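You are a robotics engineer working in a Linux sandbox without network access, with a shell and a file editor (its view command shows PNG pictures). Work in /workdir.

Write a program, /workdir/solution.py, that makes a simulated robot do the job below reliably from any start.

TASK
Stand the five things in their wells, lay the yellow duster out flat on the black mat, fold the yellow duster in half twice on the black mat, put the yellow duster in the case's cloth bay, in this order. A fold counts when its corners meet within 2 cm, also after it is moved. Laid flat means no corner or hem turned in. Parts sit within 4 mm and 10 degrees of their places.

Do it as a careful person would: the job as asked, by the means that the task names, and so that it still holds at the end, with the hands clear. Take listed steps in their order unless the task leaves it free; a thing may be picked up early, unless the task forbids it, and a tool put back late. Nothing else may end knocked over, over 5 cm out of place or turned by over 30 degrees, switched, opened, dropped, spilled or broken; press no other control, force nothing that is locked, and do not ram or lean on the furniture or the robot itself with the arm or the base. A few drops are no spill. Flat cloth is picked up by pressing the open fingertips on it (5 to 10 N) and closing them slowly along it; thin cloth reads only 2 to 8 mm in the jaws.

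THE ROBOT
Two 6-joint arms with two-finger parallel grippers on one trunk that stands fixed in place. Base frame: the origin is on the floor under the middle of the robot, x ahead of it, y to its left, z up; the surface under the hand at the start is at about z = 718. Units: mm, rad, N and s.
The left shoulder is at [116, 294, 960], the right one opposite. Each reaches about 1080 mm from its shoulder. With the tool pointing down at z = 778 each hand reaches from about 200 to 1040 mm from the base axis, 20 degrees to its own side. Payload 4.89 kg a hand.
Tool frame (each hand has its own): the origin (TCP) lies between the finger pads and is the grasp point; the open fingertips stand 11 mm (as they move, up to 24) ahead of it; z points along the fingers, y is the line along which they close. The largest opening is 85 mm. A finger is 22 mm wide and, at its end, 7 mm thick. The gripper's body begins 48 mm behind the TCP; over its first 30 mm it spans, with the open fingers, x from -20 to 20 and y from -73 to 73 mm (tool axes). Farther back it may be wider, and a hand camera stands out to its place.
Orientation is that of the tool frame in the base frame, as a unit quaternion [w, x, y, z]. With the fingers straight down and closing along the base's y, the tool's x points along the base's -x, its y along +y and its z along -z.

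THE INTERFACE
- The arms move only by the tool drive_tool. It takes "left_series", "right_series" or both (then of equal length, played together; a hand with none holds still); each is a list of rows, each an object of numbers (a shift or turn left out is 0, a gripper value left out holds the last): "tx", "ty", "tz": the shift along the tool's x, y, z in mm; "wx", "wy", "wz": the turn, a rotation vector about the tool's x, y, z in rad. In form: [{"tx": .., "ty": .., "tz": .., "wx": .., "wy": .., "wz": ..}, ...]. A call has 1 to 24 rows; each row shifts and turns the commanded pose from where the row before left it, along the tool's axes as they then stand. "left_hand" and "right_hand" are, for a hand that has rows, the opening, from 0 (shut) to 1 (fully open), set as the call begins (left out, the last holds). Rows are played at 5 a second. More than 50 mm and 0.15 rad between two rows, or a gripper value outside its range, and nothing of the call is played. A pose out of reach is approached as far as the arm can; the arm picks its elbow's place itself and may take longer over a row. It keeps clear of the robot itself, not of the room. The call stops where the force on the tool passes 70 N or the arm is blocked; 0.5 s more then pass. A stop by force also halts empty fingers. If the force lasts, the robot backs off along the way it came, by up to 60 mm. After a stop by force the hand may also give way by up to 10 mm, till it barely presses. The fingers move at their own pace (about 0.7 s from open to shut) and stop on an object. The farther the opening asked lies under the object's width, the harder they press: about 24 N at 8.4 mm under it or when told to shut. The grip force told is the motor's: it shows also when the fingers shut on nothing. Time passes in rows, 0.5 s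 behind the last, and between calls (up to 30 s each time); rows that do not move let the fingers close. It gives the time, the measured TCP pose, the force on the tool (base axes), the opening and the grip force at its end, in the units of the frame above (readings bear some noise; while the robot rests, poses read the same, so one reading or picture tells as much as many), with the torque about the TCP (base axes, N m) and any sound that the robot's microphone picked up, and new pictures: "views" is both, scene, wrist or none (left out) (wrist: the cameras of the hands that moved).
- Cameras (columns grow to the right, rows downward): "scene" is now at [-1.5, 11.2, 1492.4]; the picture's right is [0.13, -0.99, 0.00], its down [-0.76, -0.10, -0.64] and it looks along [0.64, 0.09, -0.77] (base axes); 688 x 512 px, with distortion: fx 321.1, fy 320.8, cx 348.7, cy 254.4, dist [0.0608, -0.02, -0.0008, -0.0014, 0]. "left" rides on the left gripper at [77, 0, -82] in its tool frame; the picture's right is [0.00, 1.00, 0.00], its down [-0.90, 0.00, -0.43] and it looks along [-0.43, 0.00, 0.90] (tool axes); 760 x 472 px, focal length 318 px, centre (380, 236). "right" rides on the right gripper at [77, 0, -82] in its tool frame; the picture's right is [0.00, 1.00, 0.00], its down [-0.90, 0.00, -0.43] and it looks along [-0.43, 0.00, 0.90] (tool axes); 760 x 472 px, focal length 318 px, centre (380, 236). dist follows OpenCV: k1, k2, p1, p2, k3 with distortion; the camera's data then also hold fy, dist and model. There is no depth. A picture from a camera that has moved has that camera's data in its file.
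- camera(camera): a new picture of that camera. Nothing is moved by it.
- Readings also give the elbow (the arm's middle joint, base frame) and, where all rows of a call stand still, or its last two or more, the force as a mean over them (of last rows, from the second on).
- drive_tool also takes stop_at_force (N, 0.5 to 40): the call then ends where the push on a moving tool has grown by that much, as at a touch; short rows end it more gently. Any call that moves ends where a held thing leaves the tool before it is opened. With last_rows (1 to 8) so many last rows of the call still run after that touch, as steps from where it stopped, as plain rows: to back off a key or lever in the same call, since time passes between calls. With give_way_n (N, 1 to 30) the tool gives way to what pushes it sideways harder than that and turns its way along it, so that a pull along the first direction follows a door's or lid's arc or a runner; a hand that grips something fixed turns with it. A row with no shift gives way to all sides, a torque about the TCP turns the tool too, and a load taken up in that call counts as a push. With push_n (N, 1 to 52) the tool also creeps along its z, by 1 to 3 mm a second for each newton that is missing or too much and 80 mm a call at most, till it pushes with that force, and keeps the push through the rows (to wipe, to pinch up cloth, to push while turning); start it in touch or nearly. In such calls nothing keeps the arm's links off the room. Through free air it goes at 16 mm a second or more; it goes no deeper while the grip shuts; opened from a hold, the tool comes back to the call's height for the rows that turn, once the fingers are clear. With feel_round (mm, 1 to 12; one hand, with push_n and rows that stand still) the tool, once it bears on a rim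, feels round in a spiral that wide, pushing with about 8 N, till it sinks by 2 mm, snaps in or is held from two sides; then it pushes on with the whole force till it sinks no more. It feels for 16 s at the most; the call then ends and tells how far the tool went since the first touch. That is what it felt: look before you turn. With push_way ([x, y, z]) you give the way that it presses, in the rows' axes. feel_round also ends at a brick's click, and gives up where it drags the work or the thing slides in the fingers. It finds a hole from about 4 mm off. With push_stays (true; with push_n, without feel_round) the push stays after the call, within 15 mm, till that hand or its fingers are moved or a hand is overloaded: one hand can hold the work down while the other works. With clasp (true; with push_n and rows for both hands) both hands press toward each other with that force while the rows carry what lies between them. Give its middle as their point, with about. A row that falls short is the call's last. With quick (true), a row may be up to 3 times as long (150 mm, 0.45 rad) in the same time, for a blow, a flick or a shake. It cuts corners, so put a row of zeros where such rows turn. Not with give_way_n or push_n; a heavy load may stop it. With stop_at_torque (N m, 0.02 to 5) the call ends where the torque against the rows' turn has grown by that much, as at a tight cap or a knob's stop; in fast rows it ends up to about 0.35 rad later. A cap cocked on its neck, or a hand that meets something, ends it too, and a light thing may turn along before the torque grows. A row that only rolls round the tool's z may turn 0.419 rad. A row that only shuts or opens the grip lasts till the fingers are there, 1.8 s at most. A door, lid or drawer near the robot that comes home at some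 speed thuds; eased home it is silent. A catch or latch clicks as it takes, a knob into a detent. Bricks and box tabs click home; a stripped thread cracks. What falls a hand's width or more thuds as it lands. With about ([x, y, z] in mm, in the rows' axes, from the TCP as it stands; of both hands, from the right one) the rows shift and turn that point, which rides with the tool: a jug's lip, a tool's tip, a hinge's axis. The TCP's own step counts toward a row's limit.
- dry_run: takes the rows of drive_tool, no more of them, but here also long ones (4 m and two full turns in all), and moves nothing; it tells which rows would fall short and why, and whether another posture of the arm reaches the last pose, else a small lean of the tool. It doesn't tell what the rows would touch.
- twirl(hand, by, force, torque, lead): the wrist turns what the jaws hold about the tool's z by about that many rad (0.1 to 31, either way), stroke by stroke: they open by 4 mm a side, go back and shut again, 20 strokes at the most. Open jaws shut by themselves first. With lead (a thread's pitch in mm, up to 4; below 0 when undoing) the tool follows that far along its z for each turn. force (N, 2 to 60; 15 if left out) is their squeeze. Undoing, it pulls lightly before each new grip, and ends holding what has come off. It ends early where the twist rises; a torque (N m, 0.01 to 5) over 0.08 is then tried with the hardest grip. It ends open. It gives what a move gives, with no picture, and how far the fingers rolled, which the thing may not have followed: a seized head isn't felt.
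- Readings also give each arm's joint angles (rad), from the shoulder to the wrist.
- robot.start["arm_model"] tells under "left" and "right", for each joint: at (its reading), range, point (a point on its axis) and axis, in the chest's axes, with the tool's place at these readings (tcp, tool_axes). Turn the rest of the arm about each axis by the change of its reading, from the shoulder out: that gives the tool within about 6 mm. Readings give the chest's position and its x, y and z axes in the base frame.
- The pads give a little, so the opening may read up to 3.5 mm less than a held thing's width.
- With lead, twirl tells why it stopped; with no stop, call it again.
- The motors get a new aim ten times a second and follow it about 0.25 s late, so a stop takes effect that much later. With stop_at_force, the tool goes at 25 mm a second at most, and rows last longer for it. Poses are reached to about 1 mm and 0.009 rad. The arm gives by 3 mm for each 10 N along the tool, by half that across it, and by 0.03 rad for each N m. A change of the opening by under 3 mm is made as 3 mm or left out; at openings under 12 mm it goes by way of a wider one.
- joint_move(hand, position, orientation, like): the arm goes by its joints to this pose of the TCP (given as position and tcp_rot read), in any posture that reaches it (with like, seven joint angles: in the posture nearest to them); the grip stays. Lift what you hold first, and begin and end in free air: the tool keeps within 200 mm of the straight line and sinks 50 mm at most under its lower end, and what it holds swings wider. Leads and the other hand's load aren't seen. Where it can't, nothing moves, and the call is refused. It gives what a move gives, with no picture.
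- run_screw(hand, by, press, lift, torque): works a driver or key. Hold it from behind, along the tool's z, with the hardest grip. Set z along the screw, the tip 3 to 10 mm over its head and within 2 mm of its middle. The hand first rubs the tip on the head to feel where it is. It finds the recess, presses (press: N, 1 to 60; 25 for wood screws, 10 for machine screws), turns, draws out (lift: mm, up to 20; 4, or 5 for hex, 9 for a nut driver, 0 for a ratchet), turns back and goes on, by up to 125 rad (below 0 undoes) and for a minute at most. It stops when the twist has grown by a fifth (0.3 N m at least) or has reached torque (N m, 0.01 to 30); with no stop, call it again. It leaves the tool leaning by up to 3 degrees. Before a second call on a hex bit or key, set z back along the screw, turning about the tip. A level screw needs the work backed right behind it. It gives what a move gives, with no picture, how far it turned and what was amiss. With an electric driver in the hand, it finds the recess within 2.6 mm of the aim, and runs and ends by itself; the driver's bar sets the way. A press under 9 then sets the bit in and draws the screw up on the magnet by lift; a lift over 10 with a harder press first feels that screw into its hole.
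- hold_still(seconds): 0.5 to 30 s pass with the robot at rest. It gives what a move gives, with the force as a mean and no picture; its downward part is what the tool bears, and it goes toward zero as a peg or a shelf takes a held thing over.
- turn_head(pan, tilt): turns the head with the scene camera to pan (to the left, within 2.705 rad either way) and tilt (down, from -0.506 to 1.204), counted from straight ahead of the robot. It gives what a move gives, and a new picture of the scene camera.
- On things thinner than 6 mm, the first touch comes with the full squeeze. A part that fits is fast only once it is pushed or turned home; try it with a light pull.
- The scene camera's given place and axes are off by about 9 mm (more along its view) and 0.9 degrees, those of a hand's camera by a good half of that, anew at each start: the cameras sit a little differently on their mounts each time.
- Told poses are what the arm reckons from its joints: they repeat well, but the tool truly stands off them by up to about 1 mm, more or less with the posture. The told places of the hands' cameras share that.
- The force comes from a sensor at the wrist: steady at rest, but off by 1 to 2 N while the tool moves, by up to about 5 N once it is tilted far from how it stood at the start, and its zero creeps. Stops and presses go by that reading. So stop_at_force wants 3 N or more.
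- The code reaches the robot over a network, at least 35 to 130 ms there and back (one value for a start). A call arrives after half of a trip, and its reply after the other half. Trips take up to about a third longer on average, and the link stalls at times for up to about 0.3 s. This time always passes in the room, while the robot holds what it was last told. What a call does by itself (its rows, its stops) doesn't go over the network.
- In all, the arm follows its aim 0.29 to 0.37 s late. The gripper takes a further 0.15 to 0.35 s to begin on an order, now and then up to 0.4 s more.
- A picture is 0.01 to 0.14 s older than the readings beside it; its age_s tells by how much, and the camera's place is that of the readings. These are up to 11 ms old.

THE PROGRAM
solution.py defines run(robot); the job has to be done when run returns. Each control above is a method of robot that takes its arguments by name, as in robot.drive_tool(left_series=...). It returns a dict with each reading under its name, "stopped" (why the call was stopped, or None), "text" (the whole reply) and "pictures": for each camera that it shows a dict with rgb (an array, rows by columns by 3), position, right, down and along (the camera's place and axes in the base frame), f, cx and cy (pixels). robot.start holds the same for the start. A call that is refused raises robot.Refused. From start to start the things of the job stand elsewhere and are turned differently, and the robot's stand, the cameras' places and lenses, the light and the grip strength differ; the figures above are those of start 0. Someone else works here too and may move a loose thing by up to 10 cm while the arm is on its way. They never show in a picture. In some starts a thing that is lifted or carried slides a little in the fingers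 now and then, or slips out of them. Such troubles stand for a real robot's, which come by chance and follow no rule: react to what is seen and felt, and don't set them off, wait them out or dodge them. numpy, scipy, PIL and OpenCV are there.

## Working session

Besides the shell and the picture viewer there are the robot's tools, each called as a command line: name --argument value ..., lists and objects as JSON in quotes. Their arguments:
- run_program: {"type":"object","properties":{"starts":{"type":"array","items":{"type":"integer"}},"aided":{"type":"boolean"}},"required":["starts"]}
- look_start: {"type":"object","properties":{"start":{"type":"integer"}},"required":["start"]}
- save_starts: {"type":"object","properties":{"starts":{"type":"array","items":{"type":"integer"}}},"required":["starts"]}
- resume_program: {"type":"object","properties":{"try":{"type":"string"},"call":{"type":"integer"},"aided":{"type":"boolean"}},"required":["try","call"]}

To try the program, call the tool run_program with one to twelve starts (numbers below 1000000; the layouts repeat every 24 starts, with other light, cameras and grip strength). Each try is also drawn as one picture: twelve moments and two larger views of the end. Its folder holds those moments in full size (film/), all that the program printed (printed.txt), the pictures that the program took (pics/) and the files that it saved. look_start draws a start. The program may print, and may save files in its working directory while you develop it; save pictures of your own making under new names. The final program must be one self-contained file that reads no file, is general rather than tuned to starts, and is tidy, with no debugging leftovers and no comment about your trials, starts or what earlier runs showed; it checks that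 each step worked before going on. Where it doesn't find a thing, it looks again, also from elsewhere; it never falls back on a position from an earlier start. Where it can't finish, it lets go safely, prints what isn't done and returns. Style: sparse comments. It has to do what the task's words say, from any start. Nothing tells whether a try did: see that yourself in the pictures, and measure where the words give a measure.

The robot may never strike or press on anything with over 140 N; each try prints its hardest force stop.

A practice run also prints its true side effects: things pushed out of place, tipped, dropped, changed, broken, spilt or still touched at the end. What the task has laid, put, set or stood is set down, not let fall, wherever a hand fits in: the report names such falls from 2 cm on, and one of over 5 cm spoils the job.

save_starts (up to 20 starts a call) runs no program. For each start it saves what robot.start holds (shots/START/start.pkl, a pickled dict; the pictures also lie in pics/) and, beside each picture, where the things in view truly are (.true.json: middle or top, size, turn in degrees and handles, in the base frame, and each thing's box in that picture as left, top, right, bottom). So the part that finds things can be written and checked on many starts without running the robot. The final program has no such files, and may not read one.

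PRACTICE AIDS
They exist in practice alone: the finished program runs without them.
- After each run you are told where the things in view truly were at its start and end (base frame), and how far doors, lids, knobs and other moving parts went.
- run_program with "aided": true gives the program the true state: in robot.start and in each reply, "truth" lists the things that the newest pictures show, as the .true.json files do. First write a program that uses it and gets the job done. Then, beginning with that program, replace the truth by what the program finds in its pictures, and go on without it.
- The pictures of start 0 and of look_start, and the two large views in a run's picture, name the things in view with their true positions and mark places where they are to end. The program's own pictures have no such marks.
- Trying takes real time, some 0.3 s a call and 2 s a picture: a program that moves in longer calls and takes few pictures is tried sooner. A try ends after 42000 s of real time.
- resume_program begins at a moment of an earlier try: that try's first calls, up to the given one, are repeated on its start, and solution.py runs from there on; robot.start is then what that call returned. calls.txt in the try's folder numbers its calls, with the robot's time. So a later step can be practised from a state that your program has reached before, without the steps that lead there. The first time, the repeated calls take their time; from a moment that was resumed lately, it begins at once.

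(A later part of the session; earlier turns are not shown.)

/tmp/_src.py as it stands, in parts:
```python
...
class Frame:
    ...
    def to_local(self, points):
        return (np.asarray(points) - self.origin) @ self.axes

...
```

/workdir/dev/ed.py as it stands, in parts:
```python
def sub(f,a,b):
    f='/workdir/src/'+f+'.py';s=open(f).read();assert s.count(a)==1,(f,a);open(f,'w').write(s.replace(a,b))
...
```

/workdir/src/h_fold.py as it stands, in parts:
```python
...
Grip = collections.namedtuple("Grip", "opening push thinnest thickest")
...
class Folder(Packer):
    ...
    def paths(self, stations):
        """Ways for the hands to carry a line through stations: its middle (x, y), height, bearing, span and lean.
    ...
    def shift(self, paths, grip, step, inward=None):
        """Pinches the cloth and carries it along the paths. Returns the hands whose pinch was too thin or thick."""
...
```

```bash
cd /workdir && cat src/h_fold.py src/x_trace.py src/x_all.py src/x_f2.py
```

```text
# ---------------------------------------------------------------- handling the duster

PINCH_LEVEL = 26.0
# How much of an edge with several layers a pinch gathers.
GATHER = 38
Grip = collections.namedtuple("Grip", "opening push thinnest thickest")
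# To lay hanging cloth down, the hands go along rows of: way still to go, height, lean where the reach calls for it.
# Drawn in over the table's edge, its tips can't be tucked under; elsewhere they have to meet the mat at a slant.
OVER_EDGE = [(415, 370, 0.9), (395, 280, 0.75), (315, 160, 0.45), (195, 85, 0.15), (0, 48, 0)]
AT_A_SLANT = [(415, 370, 0.9), (390, 335, 0.8), (250, 280, 0.6), (110, 115, 0.3), (50, 70, 0.1), (-25, 48, 0)]
# Ways to draw the duster out and what each is worth: bearing, and 1 if the held hem leads or -1 if it is turned over.
DRAWS = {(90, 1): 1.0, (180, 1): 1.0, (-90, 1): 0.85, (90, -1): 0.7, (180, -1): 0.7, (-90, -1): 0.6}
# Place along the case and height of the hand as it draws the folded duster over the case's wall.
TOW = [(180, 85), (140, 105), (90, 105), (30, 80), (-30, 65), (-70, 52)]


class Folder(Packer):

    def send(self, goals, grip=None):
        """Takes hands to their poses one after the other, in the order that works."""
        for hands in ([self.hand, self.idle], [self.idle, self.hand], [self.hand, self.idle]):
            with contextlib.suppress(Trouble):
                if not any(self.travel(hand, *goals[hand], grip=grip) for hand in hands):
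                    return
            for hand in hands:
                with contextlib.suppress(Trouble):
                    self.park(hand)
        raise Trouble("there is no free way for the hands")

    def floor(self, point):
        """Height over the table of what lies under a point of the bench frame."""
        return -self.clearance(self.bench.to_room([at_height(point, 0)]))[0]

    def see_cloth(self, target):
        try:
            self.park(self.idle)
        except Trouble:
            self.send({hand: self.rest(hand) for hand in HANDS})
        views = [view for yaw in (2.0, 0, -2.0)
                 for view in self.look_from(self.hand, target, 470 if on_mat(target) else 380, np.pi / 2 + yaw, 0.05)]
        return Spread(views, self.bench, self.white, 3 + np.clip(self.floor(target), 0, BAY_FLOOR))

    def find_cloth(self, first=MAT):
        for target in (first, self.bench.to_local(self.case.origin), MAT, MAT + [0, 200, 0], np.array([0, -170, 0])):
            with contextlib.suppress(Trouble):
                spread = self.see_cloth(target)
                return spread if length(spread.middle - target) < 160 else self.see_cloth(spread.middle)
        raise Trouble("the duster is not to be seen")

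    def hand_paths(self, hand, side, splays, rows):
        """Poses and joints with which a hand can follow one end of a line, with its camera outward or inward."""
        chain = self.chain[hand]
        for roll in (side > 0, side < 0):
            path = []
            for x, y, height, angle, span, lean in rows:
                splay = np.interp(height, (45, 100), splays)
                p = self.bench.to_room([x, y, height] + heading(angle) * (span / 2 + 18 * splay) * side)
                rot = turn(UP * (self.bench.yaw + angle)) @ turn([lean, splay * side, 0]) @ facing(np.pi * roll)
                q = chain.solve(p, rot, margin=0.05)
                if q is None or q[2] < 0.25 or p[0] < 210 or path and np.abs(q - path[-1][2]).max() > 1:
                    break
                path.append((p, rot, q))
            else:
                yield path

    def paths(self, stations):
        """Ways for the hands to carry a line through stations: its middle (x, y), height, bearing, span and lean.

        A line with no span takes one hand. Two hands lean apart as far as their wrists need.
        """
        rows, obstacles = [stations[0]], self.obstacles()
        for first, last in zip(stations, stations[1:]):
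            count = int(length(np.subtract(last, first) * [1, 1, 1, 150, 1, 150]) / 30) + 1
            rows += list(np.linspace(first, last, count + 1)[1:])
        rows.append(rows[-1] + [0, 0, 60, 0, 0, 0])
        teams = [(HANDS, splays) for splays in ((0, 0), (0.1, 0.1), (0.1, 0.2), (0.1, 0.3), (0.1, 0.42), (0.2, 0.42))]
        for team, splays in teams if rows[0][4] else [([self.hand], (0, 0)), ([self.idle], (0, 0))]:
            for sides in ((-1, 1), (1, -1)):
                for paths in itertools.product(*(self.hand_paths(*end, splays, rows) for end in zip(team, sides))):
                    moments = ([self.balls(hand, *state, hand_balls(50)) for hand, state in zip(team, states)]
                               for states in zip(*paths))
                    if all((len(arms) < 2 or gap_between(*arms) > 38) and obstacles.gap(np.vstack(arms)) > 0
                           for arms in moments):
                        yield {hand: [state[:2] for state in path[:-1]] for hand, path in zip(team, paths)}

    def pinch(self, poses, grip, inward=None):
        """Presses the open fingertips on the cloth and closes them along it.

        With inward, a bench direction, the finger on that side stays put and the other gathers all layers against it.
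        """
        inward = np.zeros(3) if inward is None else self.bench.axes @ inward
        poses = {hand: (p - inward * grip.opening / 2, rot) for hand, (p, rot) in poses.items()}
        self.send({hand: (poses[hand][0] + UP * 70, poses[hand][1]) if hand in poses else self.rest(hand)
                   for hand in HANDS}, grip.opening)
        self.follow({hand: [(p + UP * 12, rot), (p + UP * 5, rot), (p, rot)] for hand, (p, rot) in poses.items()},
                    step=20)
        self.jaws(dict.fromkeys(poses, grip.opening), rows=3, push_n=grip.push)
        openings = np.linspace(grip.opening, 0, 4 if inward.any() else 2)
        for before, now in zip(openings, openings[1:]):
            self.drive(**{hand + "_series": [{"ty": float(rot[:, 1] @ inward * (before - now) / 2 * (row == 1))}
                                             for row in range(5)] for hand, (_, rot) in poses.items()},
                       **{hand + "_hand": float(now / 85) for hand in poses}, push_n=grip.push)

    def let_go(self, hands, opening=44):
        self.jaws(dict.fromkeys(hands, opening), rows=4)
        self.follow({hand: [(self.pose(hand)[0] + UP * 60, self.pose(hand)[1])] for hand in hands}, step=25)

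    def carry(self, paths, step):
        """Takes what the hands hold to the end of the paths, or else back to where it was."""
        done = 1
        for _ in range(3):
            if not self.follow({hand: path[done:] for hand, path in paths.items()}, step=step):
                return
            done += np.argmin(sum(length([p for p, _ in path[done:]] - self.pose(h)[0]) for h, path in paths.items()))
        self.follow({hand: path[done:0:-1] for hand, path in paths.items()}, step=20)

    def shift(self, paths, grip, step, inward=None):
        """Pinches the cloth and carries it along the paths. Returns the hands whose pinch was too thin or thick."""
        self.pinch({hand: path[0] for hand, path in paths.items()}, grip, inward)
        poor = [hand for hand in paths if not grip.thinnest < self.width(hand) < grip.thickest]
        if not poor:
            self.carry(paths, step)
        self.let_go(list(paths), min(grip.opening, 44))
        return poor

    def sweeps(self, spread, first, last, degrees, flip):
        """Paths that lift the duster by two holds on a hem, or by one, and draw it out over the mat."""
        a, b = (spread.ring[hold.index] + np.cross(UP, hold.along) * 8 for hold in (first, last))
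        span, toward = length(b - a), np.radians(degrees)
        angle = bearing(b - a if span else first.along)
        end = angle + wrap(toward + flip * np.pi / 2 - angle)
        aside = (SIDE / 2 - MARGIN - span / 2) * (int(last.before_corner) - int(first.after_corner)) / 2 * (span > 0)
        drop = np.hypot(SIDE - 15, SIDE - MARGIN - span)
        level = PINCH_LEVEL + max(min(self.floor(a), self.floor(b)), 0)
        course = OVER_EDGE if degrees > 0 else AT_A_SLANT
        for leaning, short in ((0, 0), (flip, 0), (flip, -25), (0, 25), (0, 60)):
            beyond = (drop - 300) * 0.65 * (degrees > 0) - short
            places = [MAT + heading(end) * aside + heading(toward) * (130 + beyond - way) for way, _, _ in course]
            stations = [(*(a + b)[:2] / 2, height, angle, span, 0) for height in (level, level + 70)]
            stations += [(*(spread.middle + MAT)[:2] / 2, drop + 40, angle, span, 0.3 * leaning),
                         (*places[0][:2], drop + 60, end, span, course[0][2] * leaning)]
            stations += [(*p[:2], height, end, span, lean * leaning) for p, (_, height, lean) in zip(places, course)][1:]
            yield from self.paths(stations)

    def shake_out(self, spread, shunned, draws):
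        """Lifts and draws out the duster in the most promising way.

        Places where a pinch was poor are added to shunned; a draw that leaves it only nearly flat loses in worth.
        """
        def promise(choice):
            gaps = [length(spread.ring[hold.index] - place) for hold in choice[1:] for place in shunned]
            return choice[0] * (0.1 if min(gaps, default=99) < 25 else 1)

        tried, best = [], (0, None, None)
        for choice in sorted(spread.choices(), key=promise, reverse=True):
            _, first, last = choice
            if promise(choice) > best[0] and all(abs(first.index - i) + abs(last.index - k) > 20 for i, k in tried):
                tried.append((first.index, last.index))
                for draw, worth in sorted(draws.items(), key=lambda item: -item[1]):
                    swing = wrap(np.radians(draw[0] + 90 * draw[1]) - bearing(first.along))
                    worth *= promise(choice) * (1 - abs(swing) / 15)
                    paths = worth > best[0] and next(self.sweeps(spread, first, last, *draw), None)
                    best = (worth, draw, paths) if paths else best
        _, draw, paths = best
        if not paths:
            raise Trouble("the duster is out of reach")
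        poor = self.shift(paths, Grip(50, 6, 0.6, 2.65 if len(shunned) < 2 and spread.share < 0.7 else 30), 45)
        shunned[:] = poor and shunned + [self.bench.to_local(paths[hand][0][0]) * [1, 1, 0] for hand in poor]
        if spread.share > 0.85:
            draws[draw] *= 0.75
            draws.update({key: worth / max(draws.values()) for key, worth in draws.items()})
        return draw

    def fold(self, spread, edges=(True, False)):
        """Lifts the flat duster by its middle line and lays it down doubled."""
        corners = spread.square()[0]
        middles = (corners + np.roll(corners, 1, axis=0)) / 2
        lines = sorted([middles[::2], middles[1::2]], key=lambda line: abs(line[1] - line[0])[1])
        for over_edge, toward, way, aside, (a, b) in itertools.product(
                edges, (np.pi / 2, np.pi), (90, 55, 20), (0, 35, -35), lines):
            track = Frame(MAT + turn(UP * toward) @ [way, aside, 0], toward)
            edge = -inside(track.grid(-np.arange(900), [0]), TABLE).sum()
            course = [(edge - 50, 205), (edge - 45, 120), (edge + 40, 95)] if over_edge else [
                (edge + 30, 205), (edge + 35, 170), (edge + 150, 130)]
            for swing in sorted((wrap(toward + side * np.pi / 2 - bearing(b - a)) for side in (-1, 1)), key=abs):
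                for paths in self.drapes(a, b, 20, swing, track, course + [(-60, 62), (0, 42)]):
                    return self.shift(paths, Grip(44, 6, 0.6, 6), 22)
        raise Trouble("the duster is out of reach")

    def fold_again(self, spread, edges=(True, False)):
        """Lifts the halved duster by one end, draws it out toward the case and lays that end back on the other."""
        corners = spread.square()[0]
        sides = sorted(zip(corners, np.roll(corners, -1, axis=0)), key=lambda side: length(side[1] - side[0]))
        a, b = max(sides[:2], key=lambda side: (side[1] - side[0]) @ [1, 1, 0])
        inward, free = np.cross(UP, unit(b - a)), np.mean([length(q - p) for p, q in sides[2:]]) - GATHER - 6
        for over_edge, way, aside in itertools.product(edges, (140, 110, 85), (0, 35, -35, 70, -70)):
            track = Frame(MAT + [-way, aside, 0], np.pi)
            edge, end = track.origin[0] - TABLE[1], GATHER - 11 - free
            course = [(edge - 55, 350), (edge - 45, 270), (edge + 40, 150), (edge + 160, 85)] if over_edge else [
                (edge + 20, 350), (edge + 30, 315), (edge + 160, 270), (-70, 110)]
            course += [(0, 55), (-45, 105), (end / 2 - 10, 125), (end + 45, 100), (end + 8, 65), (end, 48)]
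            for paths in self.drapes(a + inward * GATHER, b + inward * GATHER, 23, wrap(np.pi / 2 - bearing(b - a)),
                                     track, course):
                return self.shift(paths, Grip(GATHER + 6, 8, 2.0, 14), 22, inward)
        raise Trouble("the duster is out of reach")

    def drapes(self, a, b, inset, swing, track, course):
        """Paths that lift the line from a to b, swing it round and take it through (place, height) along a track."""
        span, angle = length(b - a) - 2 * inset, bearing(b - a)
        return self.paths([(*(a + b)[:2] / 2, height, angle, span, 0) for height in (PINCH_LEVEL, course[0][1])]
                          + [(*track.to_room([x, 0, height]), angle + swing, span, 0) for x, height in course])

    def stow(self, spread, deep=True):
        """Draws the folded duster by its last fold into the bay."""
        corners = spread.square()[0]
        k = np.argmin((corners + np.roll(corners, -1, axis=0))[:, 0])
        a, b = corners[k], corners[(k + 1) % 4]
        inward = np.cross(UP, unit(b - a))
        start = self.bench.to_room((a + b) / 2 + inward * (GATHER if deep else 8) + UP * PINCH_LEVEL)
        places = [start] + [self.case.to_room([x, 0, height]) for x, height in TOW]
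        askew = wrap(self.bench.yaw + bearing(a - b) - self.case.yaw - np.pi / 2)
        yaws = self.case.yaw + np.pi / 2 + askew * ramp(np.arange(len(places)), 3, 0)
        chain = self.chain[self.hand]
        tipping = np.cross(unit(at_height(places[-1] - chain.base, 0)), UP)
        for lean, roll in itertools.product(np.arange(0, 0.7, 0.05), (0, np.pi)):
            path = [(p, turn(tipping * lean * min(i / 4, 1)) @ facing(yaw + roll))
                    for i, (p, yaw) in enumerate(zip(places, yaws))]
            joints = [chain.solve(p + UP * rise, rot, margin=0.15) for p, rot in path for rise in (0, 60)]
            if all(q is not None for q in joints) and np.abs(np.diff(joints, axis=0)).max() < 2:
                return self.shift({self.hand: path}, Grip(GATHER + 6 if deep else 40, 8, 2.5, 30), 15, inward if deep else None)
        raise Trouble("the cloth bay is out of reach")

    def fold_and_stow(self):
        """Goes on from what each look shows, and begins anew from the flat duster where a step has gone wrong."""
        made, shunned, draws, target = -1, [], dict(DRAWS), MAT
        for _ in range(45):
            spread = self.find_cloth(target)
            folds, target = spread.folds(), MAT
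            if folds == made == 2 and inside(self.case.to_local(self.bench.to_room(spread.ring)), BAY).all():
                return
            made = folds if folds is not None and folds <= made + 1 and on_mat(spread.ring).all() else -1
            try:
                if made < 0:
                    self.shake_out(spread, shunned, draws)
                elif made < 2:
                    draws = dict(DRAWS)
                    (self.fold_again if made else self.fold)(spread)
                elif not self.stow(spread):
                    target = self.bench.to_local(self.case.to_room([30, 0, 0]))
            except Trouble as trouble:
                print(f"Looking again: {trouble}.")
        raise Trouble("the duster won't lie flat" if made < 0 else "the duster won't stay folded")


import pickle,time,traceback
NAMES={'cleaner':'gloss cleaner bottle','oil':'string oil bottle','tuner':'pocket tuner','tin':'fret paste tin','slide':'brass slide'}
def r1(v): return np.round(np.asarray(v,float),1).tolist()
def r0(v): return np.round(np.asarray(v,float)).astype(int).tolist()
class Rec:
    def __init__(s,r): s.r=r;s.log=[];s.T={};s.n=0;s.f=open('trace.txt','w');s.t0=time.time()
    def __getattr__(s,k): return getattr(s.r,k)
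    def say(s,*a): print(s.n,'t%.0f/%.0f'%(s.w.reading['time_s'],time.time()-s.t0),*a,file=s.f,flush=True)
    def camera(s,**k):
        r=s.r.camera(**k);s.n+=1;s.log.append({**s.w.reading,**r,'n':s.n})
        for t in r.get('truth',[]): s.T[t['name']]=t
        return r
    def drive_tool(s,**k):
        r=s.r.drive_tool(**k);s.n+=1
        if r['stopped'] or 'feel_round' in k: s.say('   STOP',('feel ' if 'feel_round' in k else '')+(r['stopped'] or 'none')[11:70],r1(np.subtract(r['left_position'],s.w.reading['left_position'])),r['left_force'],r['right_force'])
        elif 'short' in r['text']: s.say('   SHORT',[l for l in r['text'].split('\n') if 'short' in l][0][:250])
        return r
    def save(s):
        w=s.w;pickle.dump(dict(log=s.log,mount=w.mount,bench=(w.bench.origin,w.bench.yaw),white=w.white,hand=w.hand,start={k:v for k,v in s.r.start.items()}),open('log2.pkl','wb'))
def trace(w,name,after):
    f=getattr(w,name)
    def g(*a,**k):
        try: r=f(*a,**k)
        except Trouble as e: w.robot.say('TROUBLE in',name,e);raise
        after(r,*a);return r
    setattr(w,name,g)
def trace_pack(w):
    R=w.robot
    def err(t): return r1((t.middle-R.T[NAMES[t.name]]['centre'])@w.bench.axes) if NAMES[t.name] in R.T else ''
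    trace(w,'well_in',lambda r,*a:R.say('well',r1(w.bench.to_local(r.middle)[:2]-WELLS[r.name][:2]),r1(np.degrees(w.case.yaw-w.bench.yaw))))
    trace(w,'find',lambda r,v,n,*a:R.say('found',n,round(r[0],2),*(r0(w.bench.to_local(r[1].middle)),'tilt',r0(np.degrees(np.arccos(min(1,r[1].axes[2,2])))),'err',err(r[1]),r[1].sunk) if r[1] else ()))
    trace(w,'pick',lambda r,n,pose,o,wd:R.say('picked',n,'lean',r0(np.degrees(np.arccos(-pose[1][2,2]))),'open',o,w.width(w.hand),'held',r1(r.middle),r1(np.degrees(r.axes[:2,2]))))
    trace(w,'in_hand',lambda r,*a:R.say('in_hand',r1(r[0].middle),r1(np.degrees(r[0].axes[:2,2])),'err',err(r[0].moved(*r[1].tool)),R.T.get(NAMES[r[0].name],{}).get('tilt')))
    trace(w,'lower',lambda r,pose,*a:R.say('lowered',r,r1((w.pose(w.hand)[0]-pose[0])@w.bench.axes),w.force(w.hand)))
def mis(C):
    D=length(C[:,None]-C);return r1([min(max(D[0,1],D[2,3]),max(D[0,3],D[1,2])),D.max()])
def trace_cloth(w):
    R=w.robot;R.k=0;w.chosen=None
    def seen(S,*a):
        d=R.T.get('yellow duster');R.k+=1
        for r in R.log: r.setdefault('k',R.k)
        R.say('cloth',R.k,S.folds(),'area %.3f stray %.1f'%(S.share,S.square()[1]),r0(length(S.square()[0]-np.roll(S.square()[0],1,0))),d and (r0(w.bench.to_local(d['own_corners'])-MAT),d['lies_open'],r0(d['top_z']-w.bench.origin[2]),mis(np.array(d['own_corners']))))
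    for r in R.log: r['k']=0
    trace(w,'see_cloth',seen)
    def pinched(r,P,*a): R.say('pinch',[(h[0],r0(w.bench.to_local(w.pose(h)[0])-MAT),w.width(h)) for h in P])
    trace(w,'pinch',pinched)
    for n in('send',): trace(w,n,lambda *a:0)
    trace(w,'shake_out',lambda r,*a:R.say('draw',*r));[trace(w,n,lambda r,S,*a,n=n:R.say('fold',n,*a)) for n in('fold','fold_again','stow')]
    trace(w,'carry',lambda r,P,*a:R.say('carry',[(h[0],r0(w.bench.to_local(w.pose(h)[0])-MAT),r0(max(np.degrees(np.arccos(min(1,-q[2,2]))) for p,q in P[h]))) for h in P]))
def boot(robot,run):
    D=pickle.load(open('/workdir/runs/%s/log2.pkl'%run,'rb'))
    robot.start.setdefault('arm_model',D['start']['arm_model'])
    R=Rec(robot);w=R.w=Folder(R);w.mount=D['mount'];w.bench=w.case=Frame(*D['bench']);w.white=D['white'];w.hand=D['hand'];w.idle=HANDS[w.hand=='left']
    return R,w
def tc(w): return w.bench.to_local(w.robot.T['yellow duster']['own_corners'])*[1,1,0]
def run(robot):
    R=robot=Rec(robot);w=robot.w=Folder(robot);trace_pack(w)
    try:
        try: w.pack(w.survey())
        except Trouble as e: print('PACK',e)
        trace_cloth(w);w.fold_and_stow();print('DONE')
    except Exception: print(traceback.format_exc()[-400:])
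    robot.say('end');robot.save()
def run(robot):
    R=robot=Rec(robot);w=robot.w=Folder(robot);trace_pack(w);rng=np.random.default_rng()
    try:
        try: w.pack(w.survey())
        except Trouble as e: print('PACK',e)
        trace_cloth(w)
        made, shunned, draws = -1, [], dict(DRAWS)
        for i in range(40):
            spread = w.find_cloth();folds = spread.folds()
            made = folds if folds is not None and folds <= min(made + 1,1) and on_mat(spread.ring).all() else -1
            if made<0 and i>23: break
            try:
                if made < 0: w.shake_out(spread, shunned, draws)
                else:
                    draws = dict(DRAWS)
                    w.fold(spread, made == 1,(True,False) if rng.random()<.7 else (False,),(int(rng.choice([50,60])),int(rng.choice([8,14])),(0.6,14)) if made else None)
            except Trouble as trouble: print(trouble)
    except Exception: print(traceback.format_exc()[-400:])
    robot.say('end');robot.save()
```

```bash
cd /workdir && python - <<'E'
exec(open('dev/ed.py').read())
sub('src/h_fold.py','''        poor = self.shift(paths, Grip(50, 6, 0.6, 2.65 if len(shunned) < 2 and spread.share < 0.7 else 30), 45)
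        shunned[:] = poor and shunned + [self.bench.to_local(paths[hand][0][0]) * [1, 1, 0] for hand in poor]
''','''        grip = Grip(50, 6, 0.6, 2.65 if len(shunned) < 2 and spread.share < 0.7 else 30)
        before, places = list(shunned), {hand: self.bench.to_local(paths[hand][0][0]) * [1, 1, 0] for hand in paths}
        shunned += places.values()
        poor = self.shift(paths, grip, 45)
        shunned[:] = poor and before + [places[hand] for hand in poor]
''')
E
cat dev/ed.py; cat dev/ct.sh; dev/b.sh all && echo ok; cat dev/t25.py dev/t21.py dev/lib.py
```

```text
def sub(f,a,b):
    f='/workdir/src/'+f+'.py';s=open(f).read();assert s.count(a)==1,(f,a);open(f,'w').write(s.replace(a,b))
def between(f,a,b,new):
    f='/workdir/src/'+f+'.py';s=open(f).read();i=s.index(a);k=s.index(b,i) if b else len(s);open(f,'w').write(s[:i]+new+s[k:])
#!/bin/bash
cd /workdir; for d in runs/$1; do echo; echo -n "${d#runs/}: "; python - $d <<'PY'
import sys,re,ast
on=False;last=''
for l in open(sys.argv[1]+'/trace.txt'):
    p=l.split(None,2)[2].strip();o=''
    if p.startswith('cloth'):
        on=True;m=re.match(r'cloth (\d+) (\S+) area (\S+) stray (\S+) (\[.*?\]) (.*)',p);T=ast.literal_eval(m[6]) or (0,0,0,(0,0));a=float(m[3])
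        neat=m[2]!='None' or float(m[4])<14 or prev=='fold' if 'prev' in dir() else False
        o=' #%s:%d'%(m[1],a*100)+(('F%s s%.0f'%(m[2][0],float(m[4]))+(' t%s'%T[2] if a>.8 else ' M%.0f'%T[3][a<.4])) if neat else '')
    elif p.startswith('pinch'): o=' <'+','.join(str(x[2]) for x in ast.literal_eval(p[6:]))+'>'
    elif p.startswith('draw'): o={'90':'N','180':'W','-90':'S','0':'E'}[p.split()[1]];o=o.lower() if p.split()[2]=='-1' else o
    elif p.startswith('fold'): o=('slant' if '(False,)' in p else 'edge')+''.join(re.findall(r'\((\d+), (\d+), \(',p)[0] if '(0.6' in p else '')
    elif p.startswith('end'): o=' end '+l.split()[1]
    elif on and not p.startswith('carry'):
        if 'TROUBLE in send' in p and 'send' in last: break
        last+=p;o=' {%s %s}'%(l.split()[0],p[:70])
    prev=p.split()[0];print(o,end='')
PY
done
ok
exec(open('/workdir/dev/t21.py').read().split("if __name__")[0])
for n in [int(a) for a in sys.argv[1:]] or STARTS:
    w=mk(n);T=truth(n);w.things={};out=[];t0=time.time()
    for k,v in NAMES.items():
        if v in T: t=T[v];w.things[k]=Thing(k,np.array(t['centre']),turn(UP*np.radians(t['yaw']))@turn([0,np.pi/2*(t['tilt']>60),0]))
    sh=collections.Counter()
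    while not all(map(w.seated,w.things)):
        g=next((g for g in w.goals(sh) if w.plan(g.name,g)),None)
        if g is None: out.append('FAIL');break
        w.things[g.name]=g;sh[g.name]+=not g.sunk;out.append(g.name[:3]+('' if g.sunk else '*'))
    if len(out)>6 or 'FAIL' in out: print(n,*out,round(time.time()-t0),flush=True)
exec(open('/workdir/dev/lib.py').read())
class R: pass
def mk(n):
    r=R();r.start=start(n);w=Folder(r);w.bench=w.case=true_frame(truth(n));w.hand,w.idle=sorted(HANDS, key=lambda h: length(w.bench.to_room([-180,0,0]) - w.chain[h].base))
    w.things={k:w.seat(k) for k in SIZES};return w
def best(w,row,splay):
    b=-99
    for sides in((-1,1),(1,-1)):
        for P in itertools.product(*(w.hand_paths(h,s,splay,[row]) for h,s in zip(HANDS,sides))):
            b=max(b,gap_between(*[w.balls(h,*p[0],hand_balls(0)) for h,p in zip(HANDS,P)]))
    return b
if __name__=='__main__':
  W=[mk(n) for n in STARTS]
  for h in HANDS: c=W[0].chain[h];print(h,((c.points-c.base)@c.axes[1]).round())
  for name,(x,y,h,a) in dict(right=(272,0,120,90),right_b=(272,80,120,90),right_f=(272,-80,120,90),mid90=(0,40,26,90),left90=(-100,20,42,90),front=(0,-296,120,0),front_l=(-60,-296,120,0),front_r=(80,-296,120,0),mid0=(0,0,26,0)).items():
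    for sp in(0.1,0.2,0.3,0.4):
        print(name,sp,np.percentile([best(w,(MAT[0]+x,MAT[1]+y,h,np.radians(a),116,0),sp) for w in W],[3,10,25,50,90]).round())
import glob,pickle,json,sys,time,os
sys.path.insert(0,'/workdir/dev')
from mont import mont
SRC=''.join(open(f).read() for f in sorted(glob.glob('/workdir/src/[a-w]_*.py')))
open('/tmp/_src.py','w').write(SRC)
exec(compile(SRC,'/tmp/_src.py','exec'))
np.set_printoptions(suppress=True,precision=2,linewidth=170)
STARTS=sorted(int(os.path.basename(d)) for d in glob.glob('/workdir/shots/*'))
def start(n): return pickle.load(open(f'/workdir/shots/{n}/start.pkl','rb'))
def truth(n):
    T={}
    for f in glob.glob(f'/workdir/shots/{n}/pics/*.true.json'):
        for t in json.load(open(f))['things']: T[t['name']]=t
    return T
def true_frame(T):
    m=T["case's cloth bay"];return Frame(np.array(m['top'])-UP*17,np.radians(m['yaw']))

def tool_of(r,h):
    w,x,y,z=r[h+'_tcp_rot'];return np.array(r[h+'_position']),Rotation.from_quat([x,y,z,w]).as_matrix()
def logs(pat,cal=False):
    for d in sorted(glob.glob('/workdir/runs/'+pat),key=lambda d:int(d.split('start')[1])):
        if not os.path.exists(d+'/log.pkl'): continue
        L=pickle.load(open(d+'/log.pkl','rb'));T={}
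        for r in L:
            for t in r.get('truth',[]): T[t['name']]=t
        V=[View(p,np.zeros(6),tool_of(r,c),r[c+'_width']) for r in L[1:] for c,p in r['pictures'].items()]
        if not cal: yield d,V,T;continue
        m,m2,o,y=pickle.load(open(d+'/cal.pkl','rb'))
        for i,v in enumerate(V): v.remount(m2 if i<2 else m)
        yield d,V,T,Frame(o,y)
def survey(V,n):
    class R: pass
    r=R();r.start=start(n);w=Worker(r);w.find_bench();F=w.bench
    L=V[2:];Rr=V[:2]
    s,F=match_sketch(L[0],F,(-70,0),(215,140),FOAM_TOP,70,np.radians(np.arange(-5,5.1)),3);S=[(L[0],F,(-70,0,FOAM_TOP))];sc=[s]
    for v in L[1:4]:
        s,f=match_sketch(v,F,(-170,0),(110,135),FOAM_TOP,40,np.radians(np.arange(-3,3.1)),2);sc.append(s);S.append((v,f,(-170,0,FOAM_TOP)))
    def mm(v):
        s,f=match_sketch(v,F,MAT[:2],(235,235),0,40,np.radians(np.arange(-3,3.1)),3);sc.append(s);return (v,f,MAT)
    S.append(mm(L[4]))
    m,F=calibrate(S,F)
    m2,_=calibrate([mm(v) for v in Rr],F,True)
    return m,m2,F,np.array(sc)
NAMES={'cleaner':'gloss cleaner bottle','oil':'string oil bottle','tuner':'pocket tuner','tin':'fret paste tin','slide':'brass slide'}
def draw(v,th,size=110,k=2):
    c=v.project(th.middle);im=cv2.resize(cv2.getRectSubPix(v.rgb[...,::-1].copy(),(size,size),tuple(map(float,np.clip(c,0,2000)))),None,fx=k,fy=k,interpolation=cv2.INTER_CUBIC)
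    for u in v.project(th.outline(v.place,3)[0]):
        q=np.int32(((u-c+size/2)*k-.5).round())
        if 0<=q.min() and q.max()<len(im): im[q[1],q[0]]=255,255,0
    return im

def logs2(pat):
    for d in sorted(glob.glob('/workdir/runs/'+pat),key=lambda d:(d.split('_start')[0],int(d.split('start')[1]))):
        if not os.path.exists(d+'/log2.pkl'): continue
        D=pickle.load(open(d+'/log2.pkl','rb'));F=Frame(*D['bench'])
        for k in sorted({r.get('k',0) for r in D['log']}-{0}):
            rs=[r for r in D['log'] if r.get('k')==k];T={t['name']:t for r in rs for t in r.get('truth',[])}
            yield d.split('/')[-1].replace('start','')+':%d'%k,lambda rs=rs:[View(p,D['mount'][c],tool_of(r,c),r[c+'_width']) for r in rs for c,p in r['pictures'].items() if c!='scene'][-3:],F,D['white'],T.get('yellow duster')
def offline(run,k):
    D=pickle.load(open('/workdir/runs/%s/log2.pkl'%run,'rb'))
    class R: pass
    r=R();r.start=D['start'];w=Folder(r);w.bench=w.case=Frame(*D['bench']);w.mount=D['mount'];w.white=D['white'];w.hand=D['hand'];w.idle=HANDS[w.hand=='left']
    rs=[r for r in D['log'] if r.get('k')==k];w.reading=rs[-1]
    return w,[View(p,D['mount'][c],tool_of(r,c),r[c+'_width']) for r in rs for c,p in r['pictures'].items() if c!='scene'][-3:]Traceback (most recent call last):
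  File "<stdin>", line 2, in <module>
  File "<string>", line 2, in sub
FileNotFoundError: [Errno 2] No such file or directory: '/workdir/src/src/h_fold.py.py'
```

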